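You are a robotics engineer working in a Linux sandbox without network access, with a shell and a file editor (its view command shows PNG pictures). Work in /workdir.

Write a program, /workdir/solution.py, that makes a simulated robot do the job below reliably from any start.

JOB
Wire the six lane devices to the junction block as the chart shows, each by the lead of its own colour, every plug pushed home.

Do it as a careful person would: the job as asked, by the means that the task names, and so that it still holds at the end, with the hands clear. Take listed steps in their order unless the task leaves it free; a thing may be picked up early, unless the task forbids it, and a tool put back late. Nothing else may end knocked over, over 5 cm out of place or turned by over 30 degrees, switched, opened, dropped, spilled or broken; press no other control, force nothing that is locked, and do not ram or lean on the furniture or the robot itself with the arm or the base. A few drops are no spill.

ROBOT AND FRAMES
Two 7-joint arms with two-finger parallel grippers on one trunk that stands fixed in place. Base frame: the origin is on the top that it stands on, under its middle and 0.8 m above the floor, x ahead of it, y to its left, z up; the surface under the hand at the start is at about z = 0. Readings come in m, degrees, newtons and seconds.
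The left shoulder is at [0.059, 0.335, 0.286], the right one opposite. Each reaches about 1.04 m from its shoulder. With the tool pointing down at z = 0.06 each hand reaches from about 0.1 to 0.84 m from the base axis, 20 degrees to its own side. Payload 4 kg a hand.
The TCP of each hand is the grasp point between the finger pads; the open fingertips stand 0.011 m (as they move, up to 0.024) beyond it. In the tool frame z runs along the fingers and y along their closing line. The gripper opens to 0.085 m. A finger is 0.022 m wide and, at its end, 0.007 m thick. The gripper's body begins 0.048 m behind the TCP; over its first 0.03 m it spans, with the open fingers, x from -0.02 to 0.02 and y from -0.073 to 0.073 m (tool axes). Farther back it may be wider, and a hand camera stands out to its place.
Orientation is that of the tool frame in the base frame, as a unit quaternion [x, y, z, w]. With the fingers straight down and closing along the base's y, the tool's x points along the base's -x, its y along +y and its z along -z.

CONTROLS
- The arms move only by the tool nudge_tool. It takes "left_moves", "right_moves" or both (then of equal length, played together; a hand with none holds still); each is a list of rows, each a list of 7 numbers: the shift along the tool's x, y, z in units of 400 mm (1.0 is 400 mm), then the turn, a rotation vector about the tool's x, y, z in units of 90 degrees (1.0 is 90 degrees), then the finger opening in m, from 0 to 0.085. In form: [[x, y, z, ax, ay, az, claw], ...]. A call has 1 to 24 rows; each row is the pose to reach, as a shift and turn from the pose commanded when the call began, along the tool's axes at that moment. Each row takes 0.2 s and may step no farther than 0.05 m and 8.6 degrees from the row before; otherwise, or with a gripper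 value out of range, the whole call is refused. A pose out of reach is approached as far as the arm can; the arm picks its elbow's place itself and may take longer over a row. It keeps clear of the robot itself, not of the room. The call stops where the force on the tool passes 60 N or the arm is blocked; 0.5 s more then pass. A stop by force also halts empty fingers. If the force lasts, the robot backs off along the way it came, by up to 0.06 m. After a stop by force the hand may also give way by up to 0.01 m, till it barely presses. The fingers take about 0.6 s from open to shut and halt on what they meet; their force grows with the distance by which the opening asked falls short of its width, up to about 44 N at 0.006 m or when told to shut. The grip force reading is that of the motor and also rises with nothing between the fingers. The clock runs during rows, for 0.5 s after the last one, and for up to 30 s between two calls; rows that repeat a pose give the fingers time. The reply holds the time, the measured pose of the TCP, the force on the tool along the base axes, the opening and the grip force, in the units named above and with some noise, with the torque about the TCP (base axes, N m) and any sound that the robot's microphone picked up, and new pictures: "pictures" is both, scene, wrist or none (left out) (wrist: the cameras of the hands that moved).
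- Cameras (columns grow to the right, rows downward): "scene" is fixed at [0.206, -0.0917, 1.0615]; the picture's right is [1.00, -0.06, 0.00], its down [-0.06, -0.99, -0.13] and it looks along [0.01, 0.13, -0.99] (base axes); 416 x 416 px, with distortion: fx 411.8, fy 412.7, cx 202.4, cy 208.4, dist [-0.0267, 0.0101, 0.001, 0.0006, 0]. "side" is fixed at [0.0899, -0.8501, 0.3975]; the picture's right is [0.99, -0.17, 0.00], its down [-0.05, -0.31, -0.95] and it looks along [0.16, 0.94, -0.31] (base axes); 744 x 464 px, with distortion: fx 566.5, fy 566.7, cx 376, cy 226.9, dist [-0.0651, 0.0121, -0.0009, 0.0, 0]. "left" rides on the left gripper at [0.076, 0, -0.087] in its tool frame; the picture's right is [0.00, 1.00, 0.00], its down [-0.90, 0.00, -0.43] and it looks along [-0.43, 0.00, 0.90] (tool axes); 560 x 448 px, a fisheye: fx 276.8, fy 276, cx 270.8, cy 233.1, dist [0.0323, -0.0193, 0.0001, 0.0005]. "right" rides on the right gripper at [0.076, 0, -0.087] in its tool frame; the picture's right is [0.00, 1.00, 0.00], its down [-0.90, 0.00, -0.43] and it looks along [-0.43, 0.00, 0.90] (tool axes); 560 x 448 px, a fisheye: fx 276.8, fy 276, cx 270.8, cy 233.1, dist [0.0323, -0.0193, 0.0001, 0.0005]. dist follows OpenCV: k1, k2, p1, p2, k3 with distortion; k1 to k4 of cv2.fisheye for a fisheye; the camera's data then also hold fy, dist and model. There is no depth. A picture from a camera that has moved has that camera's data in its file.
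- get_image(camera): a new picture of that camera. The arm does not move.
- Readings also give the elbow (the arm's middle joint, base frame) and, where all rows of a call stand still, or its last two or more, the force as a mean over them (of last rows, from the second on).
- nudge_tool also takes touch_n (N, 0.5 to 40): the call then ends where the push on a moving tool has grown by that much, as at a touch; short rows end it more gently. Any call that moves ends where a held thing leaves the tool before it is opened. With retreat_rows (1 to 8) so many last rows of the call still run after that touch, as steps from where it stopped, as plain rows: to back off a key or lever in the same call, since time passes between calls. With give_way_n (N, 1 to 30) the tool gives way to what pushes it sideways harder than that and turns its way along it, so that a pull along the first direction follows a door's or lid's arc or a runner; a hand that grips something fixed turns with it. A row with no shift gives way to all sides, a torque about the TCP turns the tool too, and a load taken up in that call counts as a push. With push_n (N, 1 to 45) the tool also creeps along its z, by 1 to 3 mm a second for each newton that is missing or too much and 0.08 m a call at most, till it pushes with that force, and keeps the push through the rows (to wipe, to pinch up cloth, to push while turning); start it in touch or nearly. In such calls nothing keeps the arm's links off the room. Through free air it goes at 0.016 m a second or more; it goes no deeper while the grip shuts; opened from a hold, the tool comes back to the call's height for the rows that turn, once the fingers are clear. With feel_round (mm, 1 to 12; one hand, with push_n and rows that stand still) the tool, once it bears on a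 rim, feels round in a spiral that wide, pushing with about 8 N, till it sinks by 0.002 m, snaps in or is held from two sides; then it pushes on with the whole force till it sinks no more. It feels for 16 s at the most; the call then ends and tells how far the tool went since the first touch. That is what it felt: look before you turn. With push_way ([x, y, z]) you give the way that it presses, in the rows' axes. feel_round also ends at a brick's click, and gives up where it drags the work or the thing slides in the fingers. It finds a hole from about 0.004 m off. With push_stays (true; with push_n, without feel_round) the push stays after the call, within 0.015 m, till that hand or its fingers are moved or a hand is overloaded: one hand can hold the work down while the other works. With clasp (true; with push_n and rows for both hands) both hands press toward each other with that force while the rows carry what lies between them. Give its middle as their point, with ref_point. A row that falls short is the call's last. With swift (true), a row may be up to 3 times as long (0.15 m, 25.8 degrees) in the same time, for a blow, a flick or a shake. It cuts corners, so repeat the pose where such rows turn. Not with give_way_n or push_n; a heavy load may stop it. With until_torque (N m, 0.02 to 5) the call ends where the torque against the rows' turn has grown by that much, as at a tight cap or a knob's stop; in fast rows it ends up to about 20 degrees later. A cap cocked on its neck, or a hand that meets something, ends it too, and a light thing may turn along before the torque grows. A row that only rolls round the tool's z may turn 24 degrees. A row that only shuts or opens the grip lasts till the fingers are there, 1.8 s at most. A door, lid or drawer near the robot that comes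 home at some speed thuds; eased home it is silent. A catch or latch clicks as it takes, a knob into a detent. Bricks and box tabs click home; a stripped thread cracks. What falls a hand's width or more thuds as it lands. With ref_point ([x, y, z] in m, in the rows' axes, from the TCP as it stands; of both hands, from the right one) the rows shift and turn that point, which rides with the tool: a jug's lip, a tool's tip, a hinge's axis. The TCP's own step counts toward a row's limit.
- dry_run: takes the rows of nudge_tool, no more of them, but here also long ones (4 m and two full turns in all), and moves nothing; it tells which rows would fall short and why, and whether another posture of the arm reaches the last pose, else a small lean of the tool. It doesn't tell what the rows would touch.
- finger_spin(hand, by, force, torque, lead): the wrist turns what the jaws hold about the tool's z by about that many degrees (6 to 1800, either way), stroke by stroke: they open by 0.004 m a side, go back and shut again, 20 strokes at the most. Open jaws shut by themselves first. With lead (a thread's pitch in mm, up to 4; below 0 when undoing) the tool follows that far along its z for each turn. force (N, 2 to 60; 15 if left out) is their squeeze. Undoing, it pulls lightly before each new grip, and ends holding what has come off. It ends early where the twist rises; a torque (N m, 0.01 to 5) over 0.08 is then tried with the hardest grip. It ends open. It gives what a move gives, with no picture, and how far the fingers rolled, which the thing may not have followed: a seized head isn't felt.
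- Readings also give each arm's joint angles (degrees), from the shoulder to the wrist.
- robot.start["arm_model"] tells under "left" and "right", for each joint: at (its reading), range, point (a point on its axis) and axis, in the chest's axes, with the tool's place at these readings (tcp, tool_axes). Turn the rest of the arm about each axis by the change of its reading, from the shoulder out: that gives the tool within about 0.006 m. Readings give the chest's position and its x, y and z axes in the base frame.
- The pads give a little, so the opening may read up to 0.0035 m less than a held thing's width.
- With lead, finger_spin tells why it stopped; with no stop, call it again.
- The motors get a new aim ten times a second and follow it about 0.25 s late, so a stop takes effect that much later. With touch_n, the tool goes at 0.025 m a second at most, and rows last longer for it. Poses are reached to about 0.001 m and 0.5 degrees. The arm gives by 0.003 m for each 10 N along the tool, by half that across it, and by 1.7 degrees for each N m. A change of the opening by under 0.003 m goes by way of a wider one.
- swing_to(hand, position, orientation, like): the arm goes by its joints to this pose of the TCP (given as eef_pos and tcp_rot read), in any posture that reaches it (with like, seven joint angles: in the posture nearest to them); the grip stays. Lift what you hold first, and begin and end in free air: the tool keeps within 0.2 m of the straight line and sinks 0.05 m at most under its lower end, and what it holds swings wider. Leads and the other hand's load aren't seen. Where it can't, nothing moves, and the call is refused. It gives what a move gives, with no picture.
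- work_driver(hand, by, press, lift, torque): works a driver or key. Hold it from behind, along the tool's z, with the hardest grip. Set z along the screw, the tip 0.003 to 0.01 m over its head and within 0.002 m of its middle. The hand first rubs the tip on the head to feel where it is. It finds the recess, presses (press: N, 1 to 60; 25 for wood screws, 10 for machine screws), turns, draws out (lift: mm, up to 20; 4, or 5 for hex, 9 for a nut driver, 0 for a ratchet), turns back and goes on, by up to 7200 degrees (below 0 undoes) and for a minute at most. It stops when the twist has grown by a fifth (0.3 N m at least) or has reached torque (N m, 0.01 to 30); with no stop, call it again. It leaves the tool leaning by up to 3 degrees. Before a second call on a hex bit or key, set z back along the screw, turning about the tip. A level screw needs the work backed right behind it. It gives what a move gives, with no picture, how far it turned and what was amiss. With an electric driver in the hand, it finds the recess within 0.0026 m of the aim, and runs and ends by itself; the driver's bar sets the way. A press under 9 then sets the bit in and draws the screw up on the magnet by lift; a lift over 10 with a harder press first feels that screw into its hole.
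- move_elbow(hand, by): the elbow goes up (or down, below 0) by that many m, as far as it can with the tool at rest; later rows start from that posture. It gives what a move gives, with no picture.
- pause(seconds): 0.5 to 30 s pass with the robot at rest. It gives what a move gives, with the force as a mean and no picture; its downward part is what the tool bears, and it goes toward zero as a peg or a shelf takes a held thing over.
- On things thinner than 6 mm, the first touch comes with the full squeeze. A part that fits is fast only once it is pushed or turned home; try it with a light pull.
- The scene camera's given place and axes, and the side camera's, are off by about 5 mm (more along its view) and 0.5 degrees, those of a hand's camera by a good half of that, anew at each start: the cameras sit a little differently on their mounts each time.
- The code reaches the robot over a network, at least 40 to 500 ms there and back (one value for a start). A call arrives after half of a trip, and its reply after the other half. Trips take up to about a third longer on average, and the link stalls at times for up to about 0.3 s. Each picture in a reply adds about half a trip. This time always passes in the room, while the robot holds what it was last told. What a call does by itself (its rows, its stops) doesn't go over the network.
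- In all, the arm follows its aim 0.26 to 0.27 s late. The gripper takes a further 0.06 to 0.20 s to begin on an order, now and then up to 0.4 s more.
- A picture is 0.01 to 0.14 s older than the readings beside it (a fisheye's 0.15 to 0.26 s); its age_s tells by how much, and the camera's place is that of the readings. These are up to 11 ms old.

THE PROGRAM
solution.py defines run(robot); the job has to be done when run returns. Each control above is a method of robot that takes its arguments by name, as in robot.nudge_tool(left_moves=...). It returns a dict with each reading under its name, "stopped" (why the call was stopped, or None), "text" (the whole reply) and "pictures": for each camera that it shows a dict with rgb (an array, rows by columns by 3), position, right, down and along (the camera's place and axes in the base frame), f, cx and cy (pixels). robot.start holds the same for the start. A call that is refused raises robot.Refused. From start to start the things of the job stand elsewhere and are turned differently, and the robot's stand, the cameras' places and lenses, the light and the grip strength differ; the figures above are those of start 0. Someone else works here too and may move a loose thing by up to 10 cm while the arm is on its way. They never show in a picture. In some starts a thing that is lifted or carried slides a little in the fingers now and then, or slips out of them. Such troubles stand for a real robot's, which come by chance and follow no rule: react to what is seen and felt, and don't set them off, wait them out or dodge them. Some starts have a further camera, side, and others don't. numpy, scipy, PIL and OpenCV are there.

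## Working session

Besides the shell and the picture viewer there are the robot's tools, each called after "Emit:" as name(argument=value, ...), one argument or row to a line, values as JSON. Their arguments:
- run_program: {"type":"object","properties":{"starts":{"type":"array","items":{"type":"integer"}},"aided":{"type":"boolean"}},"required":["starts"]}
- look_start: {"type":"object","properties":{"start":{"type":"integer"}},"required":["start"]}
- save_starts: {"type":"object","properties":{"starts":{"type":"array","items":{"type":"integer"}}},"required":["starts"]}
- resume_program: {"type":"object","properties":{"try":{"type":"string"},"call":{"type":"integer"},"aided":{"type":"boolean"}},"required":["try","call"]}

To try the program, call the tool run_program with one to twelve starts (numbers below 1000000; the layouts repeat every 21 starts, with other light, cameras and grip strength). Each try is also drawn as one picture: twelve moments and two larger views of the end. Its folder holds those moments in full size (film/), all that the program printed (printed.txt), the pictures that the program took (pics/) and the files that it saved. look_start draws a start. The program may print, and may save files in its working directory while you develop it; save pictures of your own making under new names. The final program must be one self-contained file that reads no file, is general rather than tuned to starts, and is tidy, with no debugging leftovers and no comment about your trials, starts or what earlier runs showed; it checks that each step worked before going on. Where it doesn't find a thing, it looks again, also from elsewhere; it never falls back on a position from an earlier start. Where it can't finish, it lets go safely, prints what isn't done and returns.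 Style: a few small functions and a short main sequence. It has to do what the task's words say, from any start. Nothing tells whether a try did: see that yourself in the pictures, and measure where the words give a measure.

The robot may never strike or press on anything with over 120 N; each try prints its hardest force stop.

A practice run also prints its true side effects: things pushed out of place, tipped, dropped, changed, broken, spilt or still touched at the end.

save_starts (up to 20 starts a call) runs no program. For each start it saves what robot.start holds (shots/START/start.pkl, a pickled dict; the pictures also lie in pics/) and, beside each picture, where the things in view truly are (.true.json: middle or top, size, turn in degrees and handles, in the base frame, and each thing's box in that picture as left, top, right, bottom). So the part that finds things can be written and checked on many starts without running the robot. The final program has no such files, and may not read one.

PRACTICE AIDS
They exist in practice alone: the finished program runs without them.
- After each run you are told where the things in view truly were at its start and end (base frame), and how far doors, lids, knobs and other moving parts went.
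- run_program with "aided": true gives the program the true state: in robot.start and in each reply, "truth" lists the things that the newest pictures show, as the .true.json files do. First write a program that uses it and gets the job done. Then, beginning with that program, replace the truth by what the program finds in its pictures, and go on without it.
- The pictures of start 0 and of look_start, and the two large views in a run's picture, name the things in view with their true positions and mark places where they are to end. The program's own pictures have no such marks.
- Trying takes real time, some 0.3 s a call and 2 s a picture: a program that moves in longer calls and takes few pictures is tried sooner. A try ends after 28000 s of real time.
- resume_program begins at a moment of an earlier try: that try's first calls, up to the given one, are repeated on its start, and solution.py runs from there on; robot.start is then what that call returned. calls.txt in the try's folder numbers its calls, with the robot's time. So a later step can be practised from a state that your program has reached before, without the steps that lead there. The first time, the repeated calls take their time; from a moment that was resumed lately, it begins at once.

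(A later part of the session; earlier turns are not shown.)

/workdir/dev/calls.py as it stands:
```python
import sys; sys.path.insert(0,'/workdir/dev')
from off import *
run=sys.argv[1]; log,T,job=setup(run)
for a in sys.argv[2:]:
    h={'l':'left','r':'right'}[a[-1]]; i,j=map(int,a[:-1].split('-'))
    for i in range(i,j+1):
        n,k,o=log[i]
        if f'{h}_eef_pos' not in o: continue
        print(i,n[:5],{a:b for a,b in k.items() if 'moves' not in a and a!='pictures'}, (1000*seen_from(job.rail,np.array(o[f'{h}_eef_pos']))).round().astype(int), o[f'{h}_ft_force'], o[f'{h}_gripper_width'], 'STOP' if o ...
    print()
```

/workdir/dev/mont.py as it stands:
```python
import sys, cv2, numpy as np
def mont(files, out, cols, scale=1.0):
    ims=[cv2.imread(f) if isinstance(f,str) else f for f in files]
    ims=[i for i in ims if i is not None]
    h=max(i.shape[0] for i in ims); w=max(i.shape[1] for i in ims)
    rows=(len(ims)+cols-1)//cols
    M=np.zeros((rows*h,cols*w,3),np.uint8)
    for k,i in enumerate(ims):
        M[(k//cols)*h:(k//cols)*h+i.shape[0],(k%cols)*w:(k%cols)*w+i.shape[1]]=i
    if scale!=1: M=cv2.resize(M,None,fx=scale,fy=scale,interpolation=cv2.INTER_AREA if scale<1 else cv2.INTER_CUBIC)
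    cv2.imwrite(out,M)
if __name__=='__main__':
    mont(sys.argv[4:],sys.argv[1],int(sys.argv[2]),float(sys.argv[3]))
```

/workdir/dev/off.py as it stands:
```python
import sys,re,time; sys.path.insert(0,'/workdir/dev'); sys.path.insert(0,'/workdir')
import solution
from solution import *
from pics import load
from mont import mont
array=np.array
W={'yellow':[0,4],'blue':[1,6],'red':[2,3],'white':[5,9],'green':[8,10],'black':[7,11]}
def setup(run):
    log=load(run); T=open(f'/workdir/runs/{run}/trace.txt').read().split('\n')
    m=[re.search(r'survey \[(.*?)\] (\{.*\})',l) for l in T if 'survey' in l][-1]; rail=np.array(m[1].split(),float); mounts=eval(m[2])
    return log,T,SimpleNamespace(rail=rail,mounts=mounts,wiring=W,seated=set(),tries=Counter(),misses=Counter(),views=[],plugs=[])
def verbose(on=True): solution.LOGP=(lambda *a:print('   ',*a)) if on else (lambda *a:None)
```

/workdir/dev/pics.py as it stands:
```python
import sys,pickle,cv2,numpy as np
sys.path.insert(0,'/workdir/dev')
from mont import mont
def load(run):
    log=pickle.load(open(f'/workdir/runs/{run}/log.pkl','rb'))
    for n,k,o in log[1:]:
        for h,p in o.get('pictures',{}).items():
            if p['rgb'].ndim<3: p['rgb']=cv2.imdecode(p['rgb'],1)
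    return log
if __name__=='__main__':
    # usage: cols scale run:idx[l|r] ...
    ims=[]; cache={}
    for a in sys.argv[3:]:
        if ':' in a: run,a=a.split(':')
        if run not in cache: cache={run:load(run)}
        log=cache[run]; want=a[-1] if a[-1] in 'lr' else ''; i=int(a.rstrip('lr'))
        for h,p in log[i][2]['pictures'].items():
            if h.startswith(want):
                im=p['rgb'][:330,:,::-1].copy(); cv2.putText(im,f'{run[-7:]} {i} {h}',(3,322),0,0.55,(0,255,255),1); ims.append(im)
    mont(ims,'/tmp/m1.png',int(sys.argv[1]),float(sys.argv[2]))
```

Emit:
run_program(
  starts=[84,85,86,87,88,95,101,102,100,104,93,96],
)

```text
start 84: the program ran to its end; ended at 748 s after 320 calls; force stops 0; side effects: none; picture: runs/017_start84/film.png
truly, at the start (base frame, m): yellow lead middle [0.143, 0.175, 0.003]; yellow plug middle [0.271, 0.19, 0.008], turned -101.0 degrees; yellow plug middle [0.255, 0.111, 0.008], turned -101.0 degrees; blue lead middle [0.227, 0.327, 0.003]; blue plug middle [0.355, 0.316, 0.008], turned -113.0 degrees; blue plug middle [0.323, 0.242, 0.008], turned -113.0 degrees; red lead middle [0.223, 0.1, 0.004]; red plug middle [0.35, 0.078, 0.008], turned -118.0 degrees; red plug middle [0.312, 0.008, 0.008], turned -118.0 degrees; white lead middle [0.143, -0.22, 0.004]; white plug middle [0.275, -0.192, 0.008], turned -97.0 degrees; white plug middle [0.251, -0.285, 0.008], turned -96.0 degrees; green lead middle [0.166, -0.119, 0.003]; green plug middle [0.275, -0.052, 0.008], turned -76.0 degrees; green plug middle [0.295, -0.13, 0.008], turned -75.0 degrees; black lead middle [0.224, -0.294, 0.003]
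truly, at the end (base frame, m): yellow lead middle [0.279, 0.14, 0.014]; yellow plug middle [0.383, 0.27, 0.03], turned -90.0 degrees; yellow plug middle [0.383, 0.011, 0.03], turned -92.0 degrees; blue lead middle [0.278, 0.068, 0.017]; blue plug middle [0.383, 0.199, 0.03], turned -87.0 degrees; blue plug middle [0.383, -0.058, 0.03], turned -89.0 degrees; red lead middle [0.262, 0.088, 0.012]; red plug middle [0.383, 0.13, 0.029], turned -90.0 degrees; red plug middle [0.383, 0.045, 0.03], turned -90.0 degrees; white lead middle [0.297, -0.149, 0.019]; white plug middle [0.383, -0.023, 0.03], turned -90.0 degrees; white plug middle [0.382, -0.21, 0.03], turned -89.0 degrees; green lead middle [0.269, -0.188, 0.012]; green plug middle [0.382, -0.125, 0.03], turned -90.0 degrees; green plug middle [0.382, -0.28, 0.029], turned -90.0 degrees; black lead middle [0.288, -0.2, 0.014]
END 12 14
All six leads are wired as the chart shows.
real time 1123 cpu 124

start 85: the program ran to its end; ended at 558 s after 275 calls; force stops 0; side effects: none; picture: runs/017_start85/film.png
truly, at the start (base frame, m): yellow lead middle [0.23, 0.188, 0.003]; yellow plug middle [0.348, 0.238, 0.008], turned -85.0 degrees; yellow plug middle [0.355, 0.158, 0.008], turned -85.0 degrees; blue lead middle [0.28, 0.338, 0.003]; blue plug middle [0.405, 0.366, 0.008], turned -96.0 degrees; blue plug middle [0.397, 0.286, 0.008], turned -96.0 degrees; red lead middle [0.209, 0.077, 0.003]; red plug middle [0.335, 0.102, 0.008], turned -97.0 degrees; red plug middle [0.325, 0.023, 0.008], turned -97.0 degrees; white lead middle [0.2, -0.216, 0.003]; white plug middle [0.307, -0.145, 0.008], turned -74.0 degrees; white plug middle [0.328, -0.222, 0.008], turned -74.0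 degrees; green lead middle [0.286, -0.082, 0.003]; green plug middle [0.408, -0.04, 0.008], turned -89.0 degrees; green plug middle [0.409, -0.12, 0.008], turned -89.0 degrees; black lead middle [0.243, -0.407, 0.003]
truly, at the end (base frame, m): yellow lead middle [0.329, 0.188, 0.015]; yellow plug middle [0.433, 0.32, 0.03], turned -90.0 degrees; yellow plug middle [0.432, 0.06, 0.03], turned -89.0 degrees; blue lead middle [0.327, 0.114, 0.017]; blue plug middle [0.432, 0.248, 0.03], turned -86.0 degrees; blue plug middle [0.433, -0.007, 0.03], turned -90.0 degrees; red lead middle [0.312, 0.142, 0.012]; red plug middle [0.433, 0.18, 0.03], turned -90.0 degrees; red plug middle [0.433, 0.095, 0.03], turned -90.0 degrees; white lead middle [0.321, -0.086, 0.015]; white plug middle [0.433, 0.027, 0.03], turned -90.0 degrees; white plug middle [0.433, -0.16, 0.03], turned -90.0 degrees; green lead middle [0.32, -0.128, 0.014]; green plug middle [0.433, -0.075, 0.03], turned -90.0 degrees; green plug middle [0.433, -0.23, 0.03], turned -90.0 degrees; black lead middle [0.329, -0.17, 0.018]
END 12 12
All six leads are wired as the chart shows.
real time 900 cpu 106

start 86: the program ran to its end; ended at 721 s after 335 calls; force stops 0; side effects: none; picture: runs/017_start86/film.png
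truly, at the start (base frame, m): yellow lead middle [0.146, 0.186, 0.005]; yellow plug middle [0.276, 0.183, 0.008], turned -108.0 degrees; yellow plug middle [0.247, 0.109, 0.008], turned -110.0 degrees; blue lead middle [0.156, 0.238, 0.003]; blue plug middle [0.263, 0.307, 0.008], turned -77.0 degrees; blue plug middle [0.286, 0.23, 0.008], turned -74.0 degrees; red lead middle [0.15, -0.019, 0.003]; red plug middle [0.278, -0.021, 0.008], turned -109.0 degrees; red plug middle [0.252, -0.096, 0.008], turned -109.0 degrees; white lead middle [0.109, -0.187, 0.003]; white plug middle [0.236, -0.168, 0.008], turned -99.0 degrees; white plug middle [0.223, -0.246, 0.008], turned -99.0 degrees; green lead middle [0.224, -0.134, 0.006]; green plug middle [0.335, -0.081, 0.008], turned -79.0 degrees; green plug middle [0.35, -0.16, 0.008], turned -79.0 degrees; black lead middle [0.217, -0.349, 0.003]
truly, at the end (base frame, m): yellow lead middle [0.279, 0.139, 0.012]; yellow plug middle [0.382, 0.27, 0.029], turned -90.0 degrees; yellow plug middle [0.383, 0.011, 0.03], turned -91.0 degrees; blue lead middle [0.278, 0.072, 0.019]; blue plug middle [0.383, 0.2, 0.03], turned -90.0 degrees; blue plug middle [0.383, -0.057, 0.03], turned -90.0 degrees; red lead middle [0.262, 0.089, 0.013]; red plug middle [0.383, 0.13, 0.03], turned -90.0 degrees; red plug middle [0.383, 0.045, 0.03], turned -90.0 degrees; white lead middle [0.268, -0.12, 0.011]; white plug middle [0.382, -0.024, 0.03], turned -88.0 degrees; white plug middle [0.383, -0.21, 0.03], turned -90.0 degrees; green lead middle [0.332, -0.132, 0.023]; green plug middle [0.382, -0.124, 0.03], turned -92.0 degrees; green plug middle [0.382, -0.279, 0.03], turned -92.0 degrees; black lead middle [0.279, -0.221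, 0.016]
END 12 15
All six leads are wired as the chart shows.
real time 1103 cpu 127

start 87: the program ran to its end; ended at 750 s after 315 calls; force stops 0; side effects: none; picture: runs/017_start87/film.png
truly, at the start (base frame, m): yellow lead middle [0.166, 0.122, 0.003]; yellow plug middle [0.281, 0.179, 0.008], turned -82.0 degrees; yellow plug middle [0.292, 0.099, 0.008], turned -82.0 degrees; blue lead middle [0.207, 0.362, 0.003]; blue plug middle [0.335, 0.35, 0.008], turned -113.0 degrees; blue plug middle [0.303, 0.277, 0.008], turned -113.0 degrees; red lead middle [0.198, 0.008, 0.003]; red plug middle [0.315, 0.062, 0.008], turned -84.0 degrees; red plug middle [0.324, -0.018, 0.008], turned -84.0 degrees; white lead middle [0.22, -0.259, 0.004]; white plug middle [0.332, -0.184, 0.008], turned -75.0 degrees; white plug middle [0.342, -0.267, 0.009], turned -70.0 degrees; green lead middle [0.199, -0.093, 0.003]; green plug middle [0.324, -0.062, 0.008], turned -94.0 degrees; green plug middle [0.318, -0.141, 0.008], turned -94.0 degrees; black lead middle [0.221, -0.286, 0.005]
truly, at the end (base frame, m): yellow lead middle [0.286, 0.125, 0.016]; yellow plug middle [0.382, 0.269, 0.03], turned -87.0 degrees; yellow plug middle [0.383, 0.011, 0.03], turned -91.0 degrees; blue lead middle [0.278, 0.076, 0.018]; blue plug middle [0.383, 0.2, 0.03], turned -90.0 degrees; blue plug middle [0.383, -0.057, 0.03], turned -90.0 degrees; red lead middle [0.263, 0.081, 0.013]; red plug middle [0.383, 0.13, 0.03], turned -90.0 degrees; red plug middle [0.383, 0.045, 0.03], turned -90.0 degrees; white lead middle [0.272, -0.138, 0.015]; white plug middle [0.383, -0.024, 0.03], turned -89.0 degrees; white plug middle [0.383, -0.21,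 0.03], turned -90.0 degrees; green lead middle [0.269, -0.183, 0.015]; green plug middle [0.383, -0.125, 0.03], turned -90.0 degrees; green plug middle [0.383, -0.28, 0.03], turned -90.0 degrees; black lead middle [0.279, -0.219, 0.018]
END 12 14
All six leads are wired as the chart shows.
real time 1056 cpu 117

start 88: the program ran to its end; ended at 565 s after 271 calls; force stops 0; side effects: none; picture: runs/017_start88/film.png
truly, at the start (base frame, m): yellow lead middle [0.246, 0.123, 0.004]; yellow plug middle [0.35, 0.198, 0.008], turned -72.0 degrees; yellow plug middle [0.374, 0.122, 0.008], turned -74.0 degrees; blue lead middle [0.259, 0.298, 0.003]; blue plug middle [0.38, 0.34, 0.008], turned -89.0 degrees; blue plug middle [0.382, 0.26, 0.008], turned -89.0 degrees; red lead middle [0.32, 0.076, 0.003]; red plug middle [0.448, 0.079, 0.008], turned -107.0 degrees; red plug middle [0.425, 0.002, 0.008], turned -107.0 degrees; white lead middle [0.305, -0.124, 0.003]; white plug middle [0.442, -0.112, 0.008], turned -96.0 degrees; white plug middle [0.407, -0.181, 0.008], turned -98.0 degrees; green lead middle [0.307, -0.098, 0.004]; green plug middle [0.43, -0.062, 0.008], turned -91.0 degrees; green plug middle [0.429, -0.141, 0.008], turned -92.0 degrees; black lead middle [0.304, -0.362, 0.003]
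truly, at the end (base frame, m): yellow lead middle [0.379, 0.138, 0.016]; yellow plug middle [0.483, 0.27, 0.03], turned -90.0 degrees; yellow plug middle [0.483, 0.011, 0.03], turned -90.0 degrees; blue lead middle [0.378, 0.071, 0.017]; blue plug middle [0.483, 0.2, 0.03], turned -90.0 degrees; blue plug middle [0.482, -0.057, 0.029], turned -90.0 degrees; red lead middle [0.362, 0.093, 0.012]; red plug middle [0.482, 0.129, 0.03], turned -88.0 degrees; red plug middle [0.483, 0.045, 0.03], turned -91.0 degrees; white lead middle [0.368, -0.116, 0.013]; white plug middle [0.483, -0.024, 0.03], turned -89.0 degrees; white plug middle [0.483, -0.21, 0.03], turned -90.0 degrees; green lead middle [0.365, -0.204, 0.011]; green plug middle [0.483, -0.125, 0.03], turned -90.0 degrees; green plug middle [0.482, -0.28, 0.029], turned -90.0 degrees; black lead middle [0.379, -0.22, 0.017]
END 12 12
All six leads are wired as the chart shows.
real time 957 cpu 106

start 95: the program ran to its end; ended at 615 s after 303 calls; force stops 0; side effects: none; picture: runs/017_start95/film.png
truly, at the start (base frame, m): yellow lead middle [0.31, 0.158, 0.003]; yellow plug middle [0.443, 0.182, 0.008], turned -112.0 degrees; yellow plug middle [0.413, 0.108, 0.008], turned -112.0 degrees; blue lead middle [0.229, 0.224, 0.003]; blue plug middle [0.336, 0.296, 0.008], turned -74.0 degrees; blue plug middle [0.358, 0.219, 0.008], turned -74.0 degrees; red lead middle [0.26, 0.021, 0.003]; red plug middle [0.382, 0.064, 0.008], turned -88.0 degrees; red plug middle [0.383, -0.015, 0.008], turned -88.0 degrees; white lead middle [0.287, -0.218, 0.003]; white plug middle [0.41, -0.183, 0.008], turned -92.0 degrees; white plug middle [0.407, -0.263, 0.008], turned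 -92.0 degrees; green lead middle [0.332, -0.075, 0.003]; green plug middle [0.457, -0.036, 0.008], turned -91.0 degrees; green plug middle [0.452, -0.115, 0.008], turned -90.0 degrees; black lead middle [0.306, -0.349, 0.003]
truly, at the end (base frame, m): yellow lead middle [0.385, 0.126, 0.015]; yellow plug middle [0.483, 0.27, 0.029], turned -90.0 degrees; yellow plug middle [0.483, 0.011, 0.03], turned -90.0 degrees; blue lead middle [0.379, 0.076, 0.015]; blue plug middle [0.483, 0.2, 0.03], turned -90.0 degrees; blue plug middle [0.483, -0.057, 0.03], turned -91.0 degrees; red lead middle [0.362, 0.084, 0.014]; red plug middle [0.483, 0.13, 0.03], turned -90.0 degrees; red plug middle [0.483, 0.045, 0.03], turned -90.0 degrees; white lead middle [0.368, -0.118, 0.013]; white plug middle [0.483, -0.023, 0.03], turned -91.0 degrees; white plug middle [0.483, -0.21, 0.03], turned -90.0 degrees; green lead middle [0.365, -0.201, 0.012]; green plug middle [0.483, -0.126, 0.03], turned -89.0 degrees; green plug middle [0.482, -0.28, 0.03], turned -90.0 degrees; black lead middle [0.378, -0.22, 0.017]
END 12 12
All six leads are wired as the chart shows.
real time 961 cpu 103

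start 101: the program ran to its end; ended at 674 s after 314 calls; force stops 0; side effects: none; picture: runs/017_start101/film.png
truly, at the start (base frame, m): yellow lead middle [0.239, 0.089, 0.003]; yellow plug middle [0.355, 0.144, 0.008], turned -83.0 degrees; yellow plug middle [0.365, 0.064, 0.008], turned -83.0 degrees; blue lead middle [0.22, 0.21, 0.003]; blue plug middle [0.32, 0.291, 0.008], turned -69.0 degrees; blue plug middle [0.349, 0.216, 0.008], turned -69.0 degrees; red lead middle [0.276, -0.035, 0.003]; red plug middle [0.397, 0.01, 0.008], turned -87.0 degrees; red plug middle [0.399, -0.07, 0.008], turned -87.0 degrees; white lead middle [0.268, -0.257, 0.003]; white plug middle [0.393, -0.231, 0.008], turned -96.0 degrees; white plug middle [0.385, -0.311, 0.008], turned -96.0 degrees; green lead middle [0.21, -0.098, 0.004]; green plug middle [0.332, -0.053, 0.008], turned -88.0 degrees; green plug middle [0.333, -0.133, 0.008], turned -89.0 degrees; black lead middle [0.208, -0.301, 0.004]
truly, at the end (base frame, m): yellow lead middle [0.329, 0.087, 0.015]; yellow plug middle [0.433, 0.22, 0.03], turned -90.0 degrees; yellow plug middle [0.433, -0.039, 0.03], turned -90.0 degrees; blue lead middle [0.328, 0.021, 0.018]; blue plug middle [0.433, 0.15, 0.03], turned -90.0 degrees; blue plug middle [0.433, -0.107, 0.03], turned -90.0 degrees; red lead middle [0.312, 0.036, 0.013]; red plug middle [0.433, 0.08, 0.03], turned -90.0 degrees; red plug middle [0.432, -0.005, 0.03], turned -90.0 degrees; white lead middle [0.328, -0.191, 0.014]; white plug middle [0.433, -0.073, 0.03], turned -90.0 degrees; white plug middle [0.433, -0.26, 0.03], turned -90.0 degrees; green lead middle [0.316, -0.256, 0.019]; green plug middle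 [0.433, -0.175, 0.03], turned 80.0 degrees; green plug middle [0.433, -0.33, 0.03], turned -90.0 degrees; black lead middle [0.331, -0.26, 0.015]
END 12 13
All six leads are wired as the chart shows.
real time 1139 cpu 127

start 102: the program ran to its end; ended at 601 s after 283 calls; force stops 0; side effects: none; picture: runs/017_start102/film.png
truly, at the start (base frame, m): yellow lead middle [0.22, 0.066, 0.005]; yellow plug middle [0.331, 0.13, 0.008], turned -77.0 degrees; yellow plug middle [0.349, 0.052, 0.008], turned -79.0 degrees; blue lead middle [0.234, 0.302, 0.003]; blue plug middle [0.362, 0.295, 0.008], turned -111.0 degrees; blue plug middle [0.333, 0.221, 0.008], turned -111.0 degrees; red lead middle [0.244, 0.004, 0.003]; red plug middle [0.372, 0.003, 0.008], turned -109.0 degrees; red plug middle [0.347, -0.073, 0.008], turned -108.0 degrees; white lead middle [0.24, -0.265, 0.003]; white plug middle [0.366, -0.241, 0.008], turned -97.0 degrees; white plug middle [0.356, -0.321, 0.008], turned -97.0 degrees; green lead middle [0.258, -0.175, 0.003]; green plug middle [0.375, -0.123, 0.008], turned -84.0 degrees; green plug middle [0.384, -0.202, 0.008], turned -84.0 degrees; black lead middle [0.235, -0.4, 0.003]
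truly, at the end (base frame, m): yellow lead middle [0.329, 0.088, 0.016]; yellow plug middle [0.433, 0.22, 0.03], turned -89.0 degrees; yellow plug middle [0.433, -0.039, 0.03], turned -91.0 degrees; blue lead middle [0.328, 0.021, 0.018]; blue plug middle [0.433, 0.15, 0.03], turned -89.0 degrees; blue plug middle [0.433, -0.107, 0.03], turned -90.0 degrees; red lead middle [0.312, 0.037, 0.013]; red plug middle [0.433, 0.08, 0.03], turned -90.0 degrees; red plug middle [0.433, -0.005, 0.03], turned -90.0 degrees; white lead middle [0.323, -0.188, 0.015]; white plug middle [0.433, -0.073, 0.03], turned -91.0 degrees; white plug middle [0.433, -0.26, 0.03], turned -90.0 degrees; green lead middle [0.319, -0.233, 0.015]; green plug middle [0.432, -0.175, 0.031], turned -90.0 degrees; green plug middle [0.433, -0.33, 0.03], turned -91.0 degrees; black lead middle [0.328, -0.271, 0.019]
END 12 12
All six leads are wired as the chart shows.
real time 1000 cpu 138

start 100: the program ran to its end; ended at 651 s after 282 calls; force stops 0; side effects: none; picture: runs/017_start100/film.png
truly, at the start (base frame, m): yellow lead middle [0.229, 0.061, 0.004]; yellow plug middle [0.346, 0.119, 0.008], turned -85.0 degrees; yellow plug middle [0.353, 0.038, 0.008], turned -81.0 degrees; blue lead middle [0.228, 0.316, 0.003]; blue plug middle [0.356, 0.323, 0.008], turned -105.0 degrees; blue plug middle [0.335, 0.246, 0.008], turned -105.0 degrees; red lead middle [0.313, 0.006, 0.004]; red plug middle [0.423, 0.057, 0.008], turned -88.0 degrees; red plug middle [0.445, -0.021, 0.008], turned -89.0 degrees; white lead middle [0.32, -0.259, 0.003]; white plug middle [0.428, -0.195, 0.008], turned -79.0 degrees; white plug middle [0.451, -0.272, 0.008],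 turned -78.0 degrees; green lead middle [0.325, -0.016, 0.003]; green plug middle [0.453, 0.015, 0.008], turned -94.0 degrees; green plug middle [0.44, -0.064, 0.008], turned -94.0 degrees; black lead middle [0.314, -0.317, 0.005]
truly, at the end (base frame, m): yellow lead middle [0.387, 0.129, 0.015]; yellow plug middle [0.483, 0.27, 0.03], turned -89.0 degrees; yellow plug middle [0.482, 0.011, 0.03], turned -92.0 degrees; blue lead middle [0.379, 0.077, 0.015]; blue plug middle [0.483, 0.2, 0.03], turned -90.0 degrees; blue plug middle [0.483, -0.057, 0.03], turned -90.0 degrees; red lead middle [0.406, 0.019, 0.015]; red plug middle [0.483, 0.13, 0.03], turned -90.0 degrees; red plug middle [0.483, 0.044, 0.03], turned -89.0 degrees; white lead middle [0.368, -0.116, 0.011]; white plug middle [0.483, -0.023, 0.03], turned -90.0 degrees; white plug middle [0.482, -0.21, 0.029], turned -90.0 degrees; green lead middle [0.413, -0.154, 0.019]; green plug middle [0.483, -0.126, 0.03], turned -89.0 degrees; green plug middle [0.482, -0.279, 0.03], turned -93.0 degrees; black lead middle [0.379, -0.221, 0.014]
END 12 12
All six leads are wired as the chart shows.
real time 1049 cpu 116

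start 104: the program ran to its end; ended at 745 s after 317 calls; force stops 0; side effects: none; picture: runs/017_start104/film.png
truly, at the start (base frame, m): yellow lead middle [0.279, 0.129, 0.003]; yellow plug middle [0.406, 0.146, 0.008], turned -100.0 degrees; yellow plug middle [0.392, 0.067, 0.008], turned -100.0 degrees; blue lead middle [0.281, 0.289, 0.003]; blue plug middle [0.406, 0.318, 0.008], turned -95.0 degrees; blue plug middle [0.399, 0.238, 0.008], turned -95.0 degrees; red lead middle [0.233, -0.052, 0.003]; red plug middle [0.34, 0.02, 0.008], turned -74.0 degrees; red plug middle [0.362, -0.057, 0.008], turned -74.0 degrees; white lead middle [0.173, -0.228, 0.003]; white plug middle [0.289, -0.175, 0.008], turned -82.0 degrees; white plug middle [0.299, -0.255, 0.008], turned -84.0 degrees; green lead middle [0.258, -0.148, 0.004]; green plug middle [0.377, -0.096, 0.008], turned -89.0 degrees; green plug middle [0.379, -0.176, 0.008], turned -89.0 degrees; black lead middle [0.202, -0.337, 0.003]
truly, at the end (base frame, m): yellow lead middle [0.329, 0.085, 0.013]; yellow plug middle [0.433, 0.22, 0.03], turned -90.0 degrees; yellow plug middle [0.433, -0.039, 0.03], turned -91.0 degrees; blue lead middle [0.33, 0.02, 0.018]; blue plug middle [0.433, 0.15, 0.03], turned -90.0 degrees; blue plug middle [0.432, -0.106, 0.03], turned -93.0 degrees; red lead middle [0.312, 0.038, 0.013]; red plug middle [0.433, 0.08, 0.03], turned -90.0 degrees; red plug middle [0.433, -0.005, 0.03], turned -90.0 degrees; white lead middle [0.318, -0.169, 0.012]; white plug middle [0.433, -0.073, 0.03], turned -90.0 degrees; white plug middle [0.433, -0.26, 0.03], turned -90.0 degrees; green lead middle [0.316, -0.261, 0.013]; green plug middle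 [0.433, -0.175, 0.03], turned -90.0 degrees; green plug middle [0.433, -0.33, 0.03], turned -90.0 degrees; black lead middle [0.329, -0.269, 0.016]
END 12 13
All six leads are wired as the chart shows.
real time 1079 cpu 106

start 93: the program ran to its end; ended at 665 s after 279 calls; force stops 0; side effects: none; picture: runs/017_start93/film.png
truly, at the start (base frame, m): yellow lead middle [0.203, 0.157, 0.006]; yellow plug middle [0.326, 0.194, 0.009], turned -86.0 degrees; yellow plug middle [0.323, 0.116, 0.008], turned -95.0 degrees; blue lead middle [0.258, 0.219, 0.005]; blue plug middle [0.334, 0.324, 0.008], turned -53.0 degrees; blue plug middle [0.38, 0.259, 0.008], turned -57.0 degrees; red lead middle [0.27, 0.147, 0.003]; red plug middle [0.4, 0.136, 0.008], turned -112.0 degrees; red plug middle [0.366, 0.064, 0.008], turned -113.0 degrees; white lead middle [0.19, -0.235, 0.003]; white plug middle [0.311, -0.193, 0.008], turned -89.0 degrees; white plug middle [0.313, -0.273, 0.008], turned -89.0 degrees; green lead middle [0.22, 0.002, 0.003]; green plug middle [0.348, 0.007, 0.008], turned -106.0 degrees; green plug middle [0.326, -0.07, 0.008], turned -106.0 degrees; black lead middle [0.229, -0.345, 0.003]
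truly, at the end (base frame, m): yellow lead middle [0.329, 0.138, 0.015]; yellow plug middle [0.433, 0.27, 0.029], turned -90.0 degrees; yellow plug middle [0.433, 0.011, 0.03], turned -89.0 degrees; blue lead middle [0.328, 0.072, 0.017]; blue plug middle [0.433, 0.2, 0.03], turned -90.0 degrees; blue plug middle [0.433, -0.057, 0.03], turned -90.0 degrees; red lead middle [0.313, 0.096, 0.012]; red plug middle [0.433, 0.13, 0.03], turned -90.0 degrees; red plug middle [0.433, 0.045, 0.03], turned -90.0 degrees; white lead middle [0.318, -0.117, 0.013]; white plug middle [0.433, -0.023, 0.03], turned -91.0 degrees; white plug middle [0.432, -0.21, 0.03], turned -90.0 degrees; green lead middle [0.315, -0.202, 0.013]; green plug middle [0.433, -0.125, 0.03], turned -90.0 degrees; green plug middle [0.433, -0.28, 0.03], turned -90.0 degrees; black lead middle [0.328, -0.221, 0.017]
END 12 12
All six leads are wired as the chart shows.
real time 1001 cpu 105

start 96: the program ran to its end; ended at 604 s after 288 calls; force stops 0; side effects: none; picture: runs/017_start96/film.png
truly, at the start (base frame, m): yellow lead middle [0.206, 0.104, 0.008]; yellow plug middle [0.33, 0.089, 0.008], turned -115.0 degrees; yellow plug middle [0.296, 0.016, 0.008], turned -115.0 degrees; blue lead middle [0.119, 0.145, 0.003]; blue plug middle [0.247, 0.134, 0.008], turned -113.0 degrees; blue plug middle [0.216, 0.06, 0.008], turned -113.0 degrees; red lead middle [0.213, -0.09, 0.003]; red plug middle [0.332, -0.041, 0.008], turned -86.0 degrees; red plug middle [0.337, -0.121, 0.008], turned -86.0 degrees; white lead middle [0.185, -0.242, 0.003]; white plug middle [0.307, -0.207, 0.008], turned -91.0 degrees; white plug middle [0.306, -0.287, 0.008], turned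 -91.0 degrees; green lead middle [0.2, -0.203, 0.004]; green plug middle [0.319, -0.162, 0.008], turned -89.0 degrees; green plug middle [0.325, -0.242, 0.008], turned -90.0 degrees; black lead middle [0.21, -0.365, 0.003]
truly, at the end (base frame, m): yellow lead middle [0.281, 0.03, 0.019]; yellow plug middle [0.383, 0.17, 0.03], turned -89.0 degrees; yellow plug middle [0.383, -0.089, 0.03], turned -92.0 degrees; blue lead middle [0.282, -0.016, 0.016]; blue plug middle [0.383, 0.1, 0.03], turned -91.0 degrees; blue plug middle [0.383, -0.157, 0.03], turned -91.0 degrees; red lead middle [0.262, -0.013, 0.014]; red plug middle [0.383, 0.03, 0.03], turned -90.0 degrees; red plug middle [0.383, -0.055, 0.03], turned -90.0 degrees; white lead middle [0.268, -0.217, 0.013]; white plug middle [0.383, -0.123, 0.03], turned -91.0 degrees; white plug middle [0.383, -0.31, 0.03], turned -90.0 degrees; green lead middle [0.265, -0.303, 0.014]; green plug middle [0.383, -0.225, 0.03], turned -90.0 degrees; green plug middle [0.382, -0.38, 0.03], turned -90.0 degrees; black lead middle [0.279, -0.32, 0.016]
END 12 12
All six leads are wired as the chart shows.
real time 998 cpu 113
```

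```bash
cd /workdir; cp -r src src_v6; sh dev/tr.sh $(ls runs | grep ^017) | cut -c1-600
cat > dev/ends.py <<'P'
# last wrist pictures of each run (from pics/ folder), cropped to the rail
import sys,glob,os,cv2,numpy as np
sys.path.insert(0,'/workdir/dev')
from mont import mont
ims=[]
for d in sorted(glob.glob(f'/workdir/runs/{sys.argv[1]}_*'),key=lambda d:int(d.split('start')[1])):
    two=[]
    for h,sl in (('right',slice(70,490)),('left',slice(100,470))):
        f=sorted(glob.glob(f'{d}/pics/*_{h}.png'),key=lambda f:int(os.path.basename(f).split('_')[0]))[-1]
        two.append(cv2.imread(f)[110:290,sl])
    im=np.hstack(two).copy(); cv2.putText(im,d.split('_')[-1],(3,14),0,0.55,(0,255,255),1); ims.append(im)
mont(ims,'/tmp/m1.png',2,1.1)
P
python3 dev/ends.py 017
```

```text
== 017_start100
31 >>> yellow 0 | 41 STOP (left hand): touch
144 >>> white 9 | 149 entry [-0.012 -0.   ] 0.024 
213 >>> black 11 | 222 STOP (right hand): touch
234 >>> blue 6 | 239 entry [ 0.012 -0.   ] 0.024 
257 >>> blue 1 | 267 STOP (left hand): touch | 282 END 12 12 | 
== 017_start101
94 >>> black 11 | 104 STOP (right hand): touch
179 >>> green 10 | 184 entry [-0.028 -0.   ] 0.024 
203 >>> green 8 | 207 hover [] [ 0.001  -0.0005  0.281 ] [0.76] | 208 entry [-0.091 -0.04 ] 0.024 behind 0.106  | 211 pick [-0.0003 -0.0002  0.0014] 0.0025 [-0.8 -0.3  0. ] | 211 bare 0.09 | 211 lay down [ 0.1092 -0.0668  0.031 ] 0.10600000000000001 | 214 STOP (right hand): touch | 219 MISS
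220 >>> green 8 | 225 entry [-0.036 -0.   ] 0.024 
243 >>> blue 6 | 248 entry [0.043 0.021] 0.0 
268 >>> blue 1 | 294 push [-0.0199  0.31    0.0525] [-0.4  0.7  0.9] None | 300 FELT 0 True | 306 push [-0.0182 -0.24    0.0513] [-1.  -1.2 -0.1] None | 312 FELT 10 True | 314 END 12 13 | 
== 017_start102
53 >>> yellow 0 | 62 STOP (left hand): touch
144 >>> green 10 | 153 STOP (right hand): touch
165 >>> green 8 | 179 push [-0.0239 -0.0849  0.0499] [0.  1.3 3.5] None | 181 pull False 4.5 [-5.   1.4  3.1] [-0.1 -0.5 -1.3] None | 185 push [-0.0164 -0.085   0.0511] [-0.7  0.4 -0.7] None
259 >>> blue 1 | 264 entry [0.008 0.   ] 0.024  | 269 STOP (left hand): touch | 283 END 12 12 | 
== 017_start104
118 >>> white 9 | 128 STOP (right hand): touch
140 >>> white 5 | 150 STOP (right hand): touch
249 >>> blue 1 | 254 entry [0.043 0.021] 0.0  | 265 push [-0.0101  0.24    0.0521] [-16.3   0.3   2. ] None | 267 pull False 3.8 [-6.  -1.3 -0.8] [ 0.3 -0.4 -5.3] None | 271 push [-0.0098  0.2413  0.0519] [-1.5  0.   0. ] None | 273 pull False 4.2 [-6.2 -0.9  2. ] [ 0.4  1.  -1.1] None | 274 bare 0.051 | 274 lay down [0.3668 0.2779 0.031 ] 0.0 | 277 STOP (left hand): touch | 279 MISS
280 >>> blue 1 | 285 entry [-0.028 -0.   ] 0.024  | 309 push [-0.017   0.3102  0.0521] [-0.9  0.5 -0.5] None | 315 FELT 0 True | 317 END 12 13 | 
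== 017_start84
53 >>> white 9 | 55 grip Grip(hand='right', lean=-12, flip=0) | 58 entry [0. 0.] 0.024 Grip(hand='right', lean=-12, flip=0) | 62 bare 0.073 | 62 lay down [ 0.3232 -0.4089  0.0322] 0.0 | 67 MISS
132 >>> white 5 | 139 down [-0.0005 -0.0009  0.0025] [-0.2 -0.4  0.3] | 141 MISS
142 >>> white 5 | 147 entry [ 0.028 -0.   ] 0.024 
165 >>> white 9 | 170 entry [ 0.043 -0.014] 0.0 
190 >>> green 8 | 195 entry [-0.024  0.   ] 0.024  | 201 STOP (right hand): touch | 212 STOP (right hand): touch
215 >>> yellow 4 | 220 entry [ 0.036 -0.   ] 0.024 
259 >>> blue 1 | 264 entry [-0.012  0.   ] 0.024 
281 >>> yellow 0 | 286 entry [0.043 0.014] 0.0  | 312 push [-0.0114  0.0174  0.0495] [2.9 0.2 0.3] None | 318 FELT 5 True | 320 END 12 14 | 
== 017_start85
75 >>> white 5 | 80 entry [-0.032  0.   ] 0.024 
228 >>> blue 1 | 233 entry [-0.024 -0.   ] 0.024 
250 >>> yellow 0 | 255 entry [0.043 0.021] 0.0  | 275 END 12 12 | 
== 017_start86
11 >>> white 9 | 13 grip Grip(hand='right', lean=-24, flip=0) | 16 entry [0. 0.] 0.024 Grip(hand='right', lean=-24, flip=0) | 21 STOP (right hand): touch | 21 bare 0.022 | 21 lay down [ 0.3183 -0.2324  0.0324] 0.0 | 24 STOP (right hand): touch | 26 MISS
96 >>> red 2 | 101 entry [ 0.012 -0.   ] 0.024 
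140 >>> white 5 | 145 entry [ 0.004 -0.   ] 0.024 
165 >>> white 9 | 170 entry [-0.012  0.   ] 0.024  | 176 STOP (right hand): touch
212 >>> black 11 | 217 entry [-0.004 -0.   ] 0.024 
234 >>> blue 6 | 236 grip Grip(hand='left', lean=-12, flip=0) | 239 entry [-0.012 -0.   ] 0.024 Grip(hand='left', lean=-12, flip=0) | 245 STOP (left hand): touch | 245 bare 0.074 | 245 lay down [0.3134 0.0876 0.0322] 0.0 | 250 MISS
251 >>> yellow 0 | 260 STOP (left hand): touch
273 >>> blue 1 | 275 grip Grip(hand='left', lean=-12, flip=0) | 278 entry [0. 0.] 0.024 Grip(hand='left', lean=-12, flip=0) | 283 bare 0.04 | 283 lay down [0.3212 0.1916 0.0322] 0.0 | 288 MISS
289 >>> blue 1 | 299 STOP (left hand): touch
311 >>> blue 6 | 335 END 12 15 | 
== 017_start87
100 >>> white 9 | 105 entry [-0.008  0.   ] 0.024 
124 >>> black 7 | 129 entry [-0.012 -0.   ] 0.024  | 135 STOP (right hand): touch
168 >>> black 11 | 170 grip Grip(hand='right', lean=-12, flip=0) | 173 entry [0. 0.] 0.024 Grip(hand='right', lean=-12, flip=0) | 177 bare 0.026 | 177 lay down [ 0.3222 -0.4087  0.0322] 0.0 | 182 MISS
183 >>> black 11 | 188 entry [-0.008  0.   ] 0.024 
206 >>> green 8 | 211 entry [0.012 0.   ] 0.024 
228 >>> blue 6 | 233 entry [0. 0.] 0.024 Grip(hand='left', lean=-12, flip=0) | 238 bare 0.061 | 238 lay down [0.3215 0.2233 0.0322] 0.0 | 243 MISS
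265 >>> blue 6 | 270 entry [0.004 0.   ] 0.024 
288 >>> blue 1 | 293 entry [0.043 0.021] 0.0  | 315 END 12 14 | 
== 017_start88
74 >>> white 5 | 79 entry [0.024 0.   ] 0.024 
96 >>> green 10 | 105 STOP (right hand): touch
138 >>> yellow 4 | 143 entry [0.043 0.014] 0.0 
248 >>> yellow 0 | 271 END 12 12 | 
== 017_start93
10 >>> white 5 | 19 STOP (right hand): touch
52 >>> white 9 | 57 entry [-0.016 -0.   ] 0.024  | 63 STOP (right hand): touch
99 >>> yellow 4 | 109 STOP (left hand): touch
165 >>> black 7 | 175 STOP (right hand): touch
209 >>> blue 6 | 219 STOP (left hand): touch
232 >>> blue 1 | 242 STOP (left hand): touch
254 >>> yellow 0 | 259 entry [ 0.004 -0.   ] 0.024  | 279 END 12 12 | 
== 017_start95
53 >>> green 8 | 58 entry [-0.008 -0.   ] 0.024 
121 >>> red 3 | 126 entry [ 0.043 -0.007] 0.0 
188 >>> black 11 | 198 STOP (right hand): touch
256 >>> blue 1 | 283 push [-0.0222  0.3096  0.0516] [-1.3  0.7  0.7] None | 289 FELT 0 True | 295 push [-0.0203 -0.0513  0.0527] [-0.8 -0.3  0.1] None | 301 FELT 7 True | 303 END 12 12 | 
== 017_start96
141 >>> yellow 4 | 146 entry [ 0.043 -0.007] 0.0 
251 >>> blue 6 | 256 entry [0.043 0.021] 0.0  | 280 push [-0.0222 -0.0515  0.052 ] [-1.7 -2.   1.1] None | 286 FELT 7 True | 288 END 12 12 | 
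```

View /tmp/m1.png

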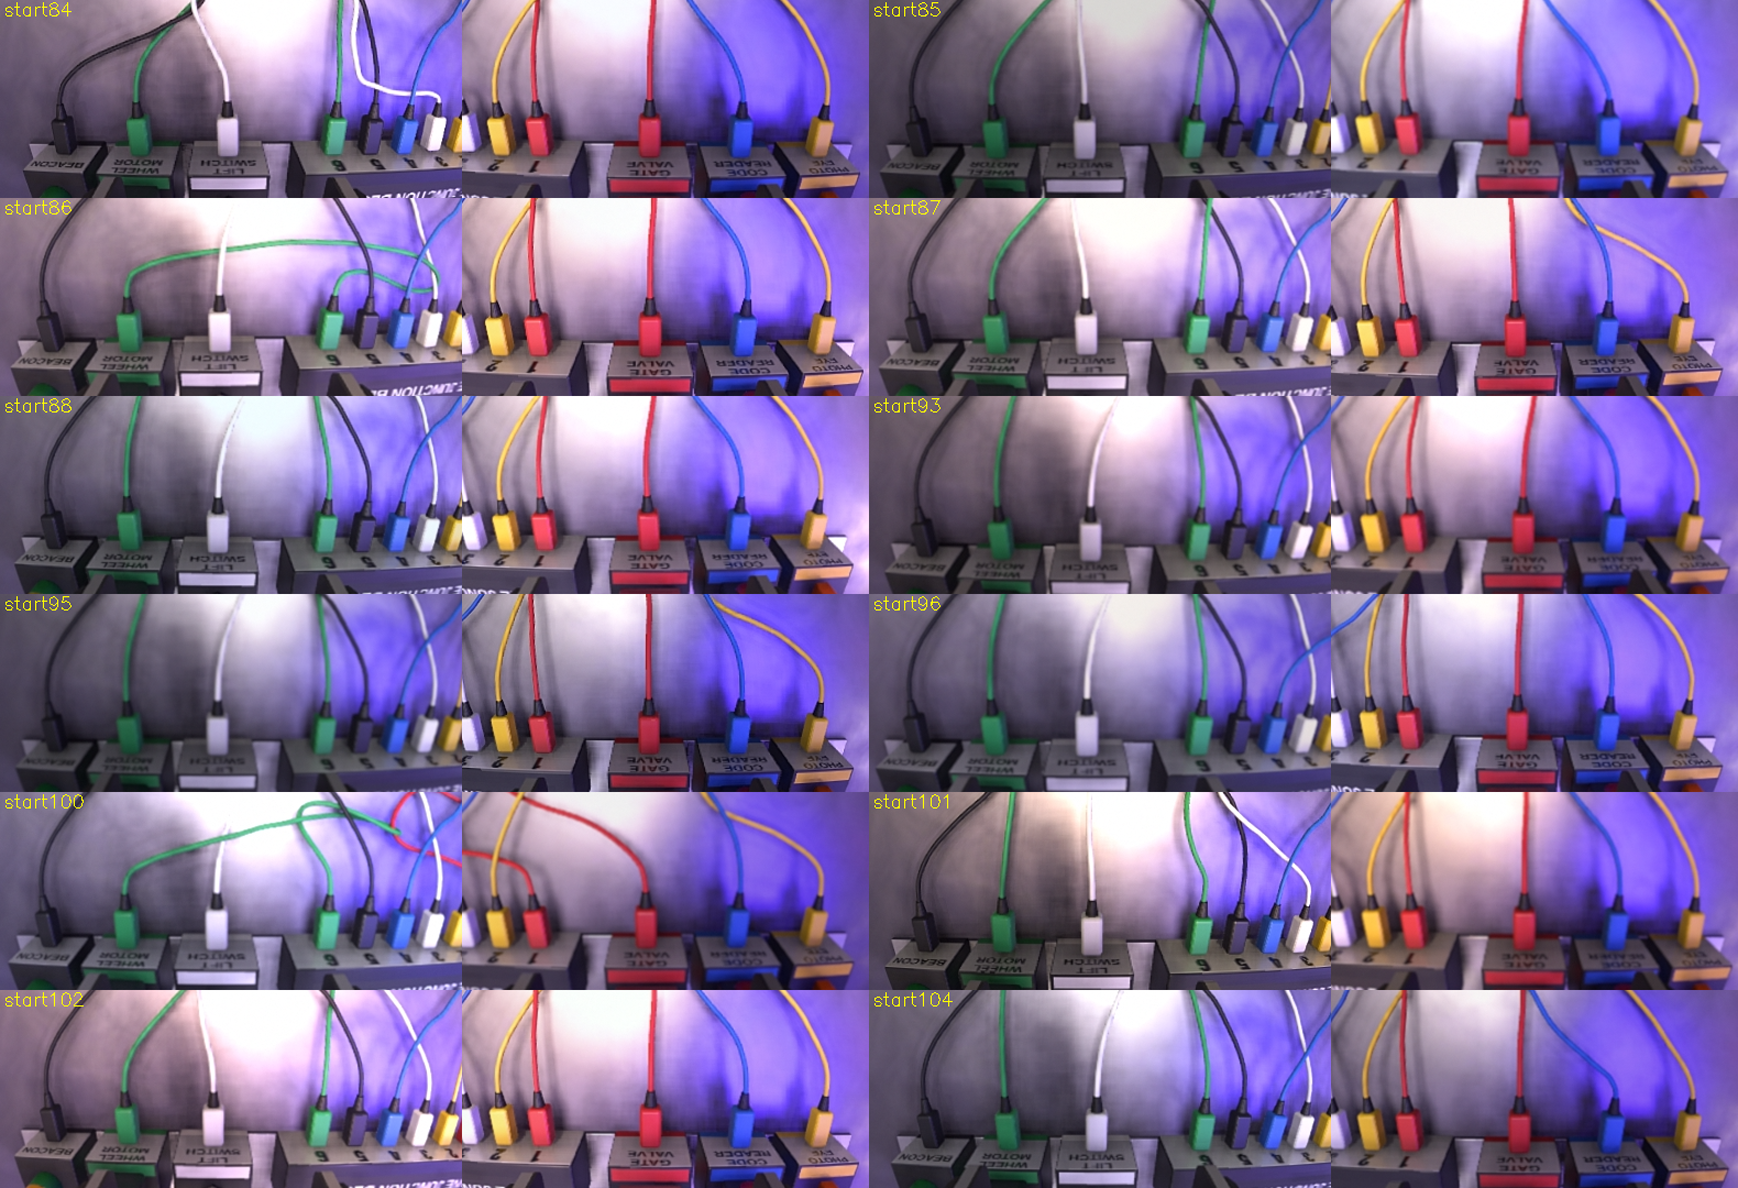

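```bash
cd /workdir; python3 dev/calls.py 017_start104 256-279l 126-129r; python3 dev/calls.py 017_start84 308-318r 199-202r;  python3 dev/calls.py 017_start93 17-20r 61-64r;  python3 dev/calls.py 017_start102 172-186r; python3 dev/pics.py 3 1 017_start104:253 017_start104:264 017_start104:269 017_start104:280l 017_start102:178 017_start102:183
```

```text
256 nudge {'touch_n': 6} [-66 350  30] [0.2, 0.7, 0.4] 0.0  
257 nudge {'touch_n': 5} [-50 335  30] [-1.0, 0.1, 0.6] 0.0  
258 nudge {} [-51 335  30] [-0.4, 0.7, 0.3] 0.0241  
259 nudge {'touch_n': 5} [-79 303  30] [0.0, 1.7, -0.1] 0.0239  
260 nudge {} [-79 303  30] [-0.3, 0.3, -0.5] 0.0159  
261 nudge {'touch_n': 5.0} [-78 303  81] [0.1, 0.8, 1.2] 0.0159  
262 nudge {'touch_n': 5.0} [-46 240  80] [1.3, 0.4, -0.4] 0.0159  
263 nudge {} [-46 240  53] [0.4, 1.2, 0.7] 0.0159  
265 nudge {'touch_n': 22} [-10 240  52] [-16.3, 0.3, 2.0] 0.0159  
266 nudge {} [-10 240  52] [-6.0, -1.3, -0.8] 0.0159  
267 nudge {} [-14 240  52] [0.3, -0.4, -5.3] 0.0159  
268 nudge {} [-46 239  54] [0.1, 0.2, -0.2] 0.0159  
270 nudge {'push_n': 18, 'push_way': [-1, 0, 0], 'feel_round': 6} [-10 241  52] [-6.7, 2.8, -5.4] 0.0159  
271 nudge {'touch_n': 22} [-10 241  52] [-1.5, 0.0, 0.0] 0.0159 STOP 
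272 nudge {} [-10 241  52] [-6.2, -0.9, 2.0] 0.0159  
273 nudge {} [-14 241  52] [0.4, 1.0, -1.1] 0.0159  
274 nudge {} [-47 240  52] [0.1, -0.5, -0.1] 0.0159  
275 nudge {'touch_n': 5} [-47 239  79] [0.7, 0.4, -0.6] 0.0159  
276 nudge {'touch_n': 5} [-83 368  80] [-0.3, -1.0, -1.0] 0.0159  
277 nudge {'touch_n': 4} [-83 366  32] [-0.1, -0.9, 0.3] 0.0159 STOP 
278 nudge {} [-83 367  32] [1.1, -0.9, 0.1] 0.0235  
279 nudge {'touch_n': 3} [-87 368 112] [-0.7, -0.6, -0.6] 0.0235  

126 nudge {'touch_n': 6} [-152 -165   28] [0.6, -0.3, -0.9] 0.0241  
127 nudge {} [-152 -165   28] [0.3, 0.4, -0.3] 0.0159  
128 nudge {'touch_n': 4} [-165 -167   28] [0.8, -0.3, -0.9] 0.0159 STOP 
129 nudge {'touch_n': 5.0} [-166 -168   82] [1.0, -1.1, -0.3] 0.0159  

308 nudge {} [ -52 -301  172] [-0.1, -0.6, -0.9] 0.0856  
309 nudge {} [ -52 -301  172] [0.4, -0.7, -0.2] 0.0856  
310 nudge {'touch_n': 6} [ -52 -301  172] [0.0, -0.3, 0.7] 0.0856  
311 nudge {} [ -52 -301  172] [-0.1, 0.2, 0.1] 0.0856  
312 nudge {'touch_n': 22} [ -52 -301  172] [-0.6, 0.9, 0.9] 0.0856 STOP 
313 nudge {} [ -52 -301  172] [0.4, -0.4, 0.9] 0.0856  
314 nudge {} [ -52 -301  172] [-0.1, -0.9, -0.2] 0.0856  
315 nudge {} [ -52 -301  172] [0.4, -0.6, 0.0] 0.0856  
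316 nudge {} [ -52 -301  172] [-0.9, -0.6, -0.6] 0.0856  
317 nudge {} [ -52 -301  172] [1.0, 0.5, -0.5] 0.0856  
318 nudge {'touch_n': 3} [ -52 -301  172] [0.0, 0.3, -0.8] 0.0856  

199 nudge {'touch_n': 5} [-117   -9   29] [-0.1, 0.0, -0.5] 0.0241  
200 nudge {} [-117   -9   29] [0.6, 0.6, -0.3] 0.0162  
201 nudge {'touch_n': 4} [-133  -30   29] [-0.1, 0.7, 0.0] 0.0162 STOP 
202 nudge {'touch_n': 5.0} [-134  -31   81] [0.1, 0.2, -1.0] 0.0162  

17 nudge {'touch_n': 6} [-139 -153   31] [-0.7, 0.0, 0.8] 0.024  
18 nudge {} [-139 -153   31] [0.9, 0.4, 0.2] 0.0161  
19 nudge {'touch_n': 4} [-153 -154   31] [0.0, -0.5, 2.8] 0.0161 STOP 
20 nudge {'touch_n': 5.0} [-152 -152   79] [-0.5, 0.7, 0.3] 0.0161  

61 nudge {'touch_n': 5} [ -90 -266   30] [-0.7, -0.6, 0.2] 0.0237  
62 nudge {} [ -90 -266   30] [0.2, -0.4, 0.0] 0.0163  
63 nudge {'touch_n': 4} [ -96 -258   30] [-0.2, 1.0, -0.2] 0.0163 STOP 
64 nudge {'touch_n': 5.0} [ -96 -260   80] [0.7, -0.5, 0.1] 0.0163  

172 nudge {'touch_n': 6} [-74 -32  28] [0.1, 0.1, -0.9] 0.0238  
173 nudge {} [-74 -32  28] [0.7, -0.6, 0.4] 0.0159  
174 nudge {'touch_n': 4} [-95 -35  28] [-0.5, 0.3, -0.4] 0.0159  
175 nudge {'touch_n': 5.0} [-94 -34  79] [0.1, -0.4, -0.2] 0.0159  
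176 nudge {'touch_n': 5.0} [-44 -87  79] [-0.5, 0.4, 0.2] 0.0159  
177 nudge {} [-47 -86  50] [0.2, 0.1, -0.2] 0.0159  
179 nudge {'touch_n': 22} [-24 -85  50] [0.0, 1.3, 3.5] 0.0159 STOP 
180 nudge {} [-23 -85  50] [-5.0, 1.4, 3.1] 0.0159  
181 nudge {} [-28 -86  48] [-0.1, -0.5, -1.3] 0.0159  
182 nudge {} [-45 -85  52] [0.0, 0.3, -0.3] 0.0159  
184 nudge {'push_n': 18, 'push_way': [-1, 0, 0], 'feel_round': 6} [-17 -85  51] [0.1, 0.1, -1.0] 0.0159 STOP snap
185 nudge {'touch_n': 22} [-16 -85  51] [-0.7, 0.4, -0.7] 0.0159 STOP 
186 nudge {} [-16 -85  51] [-6.5, -0.7, 2.5] 0.0159  
```

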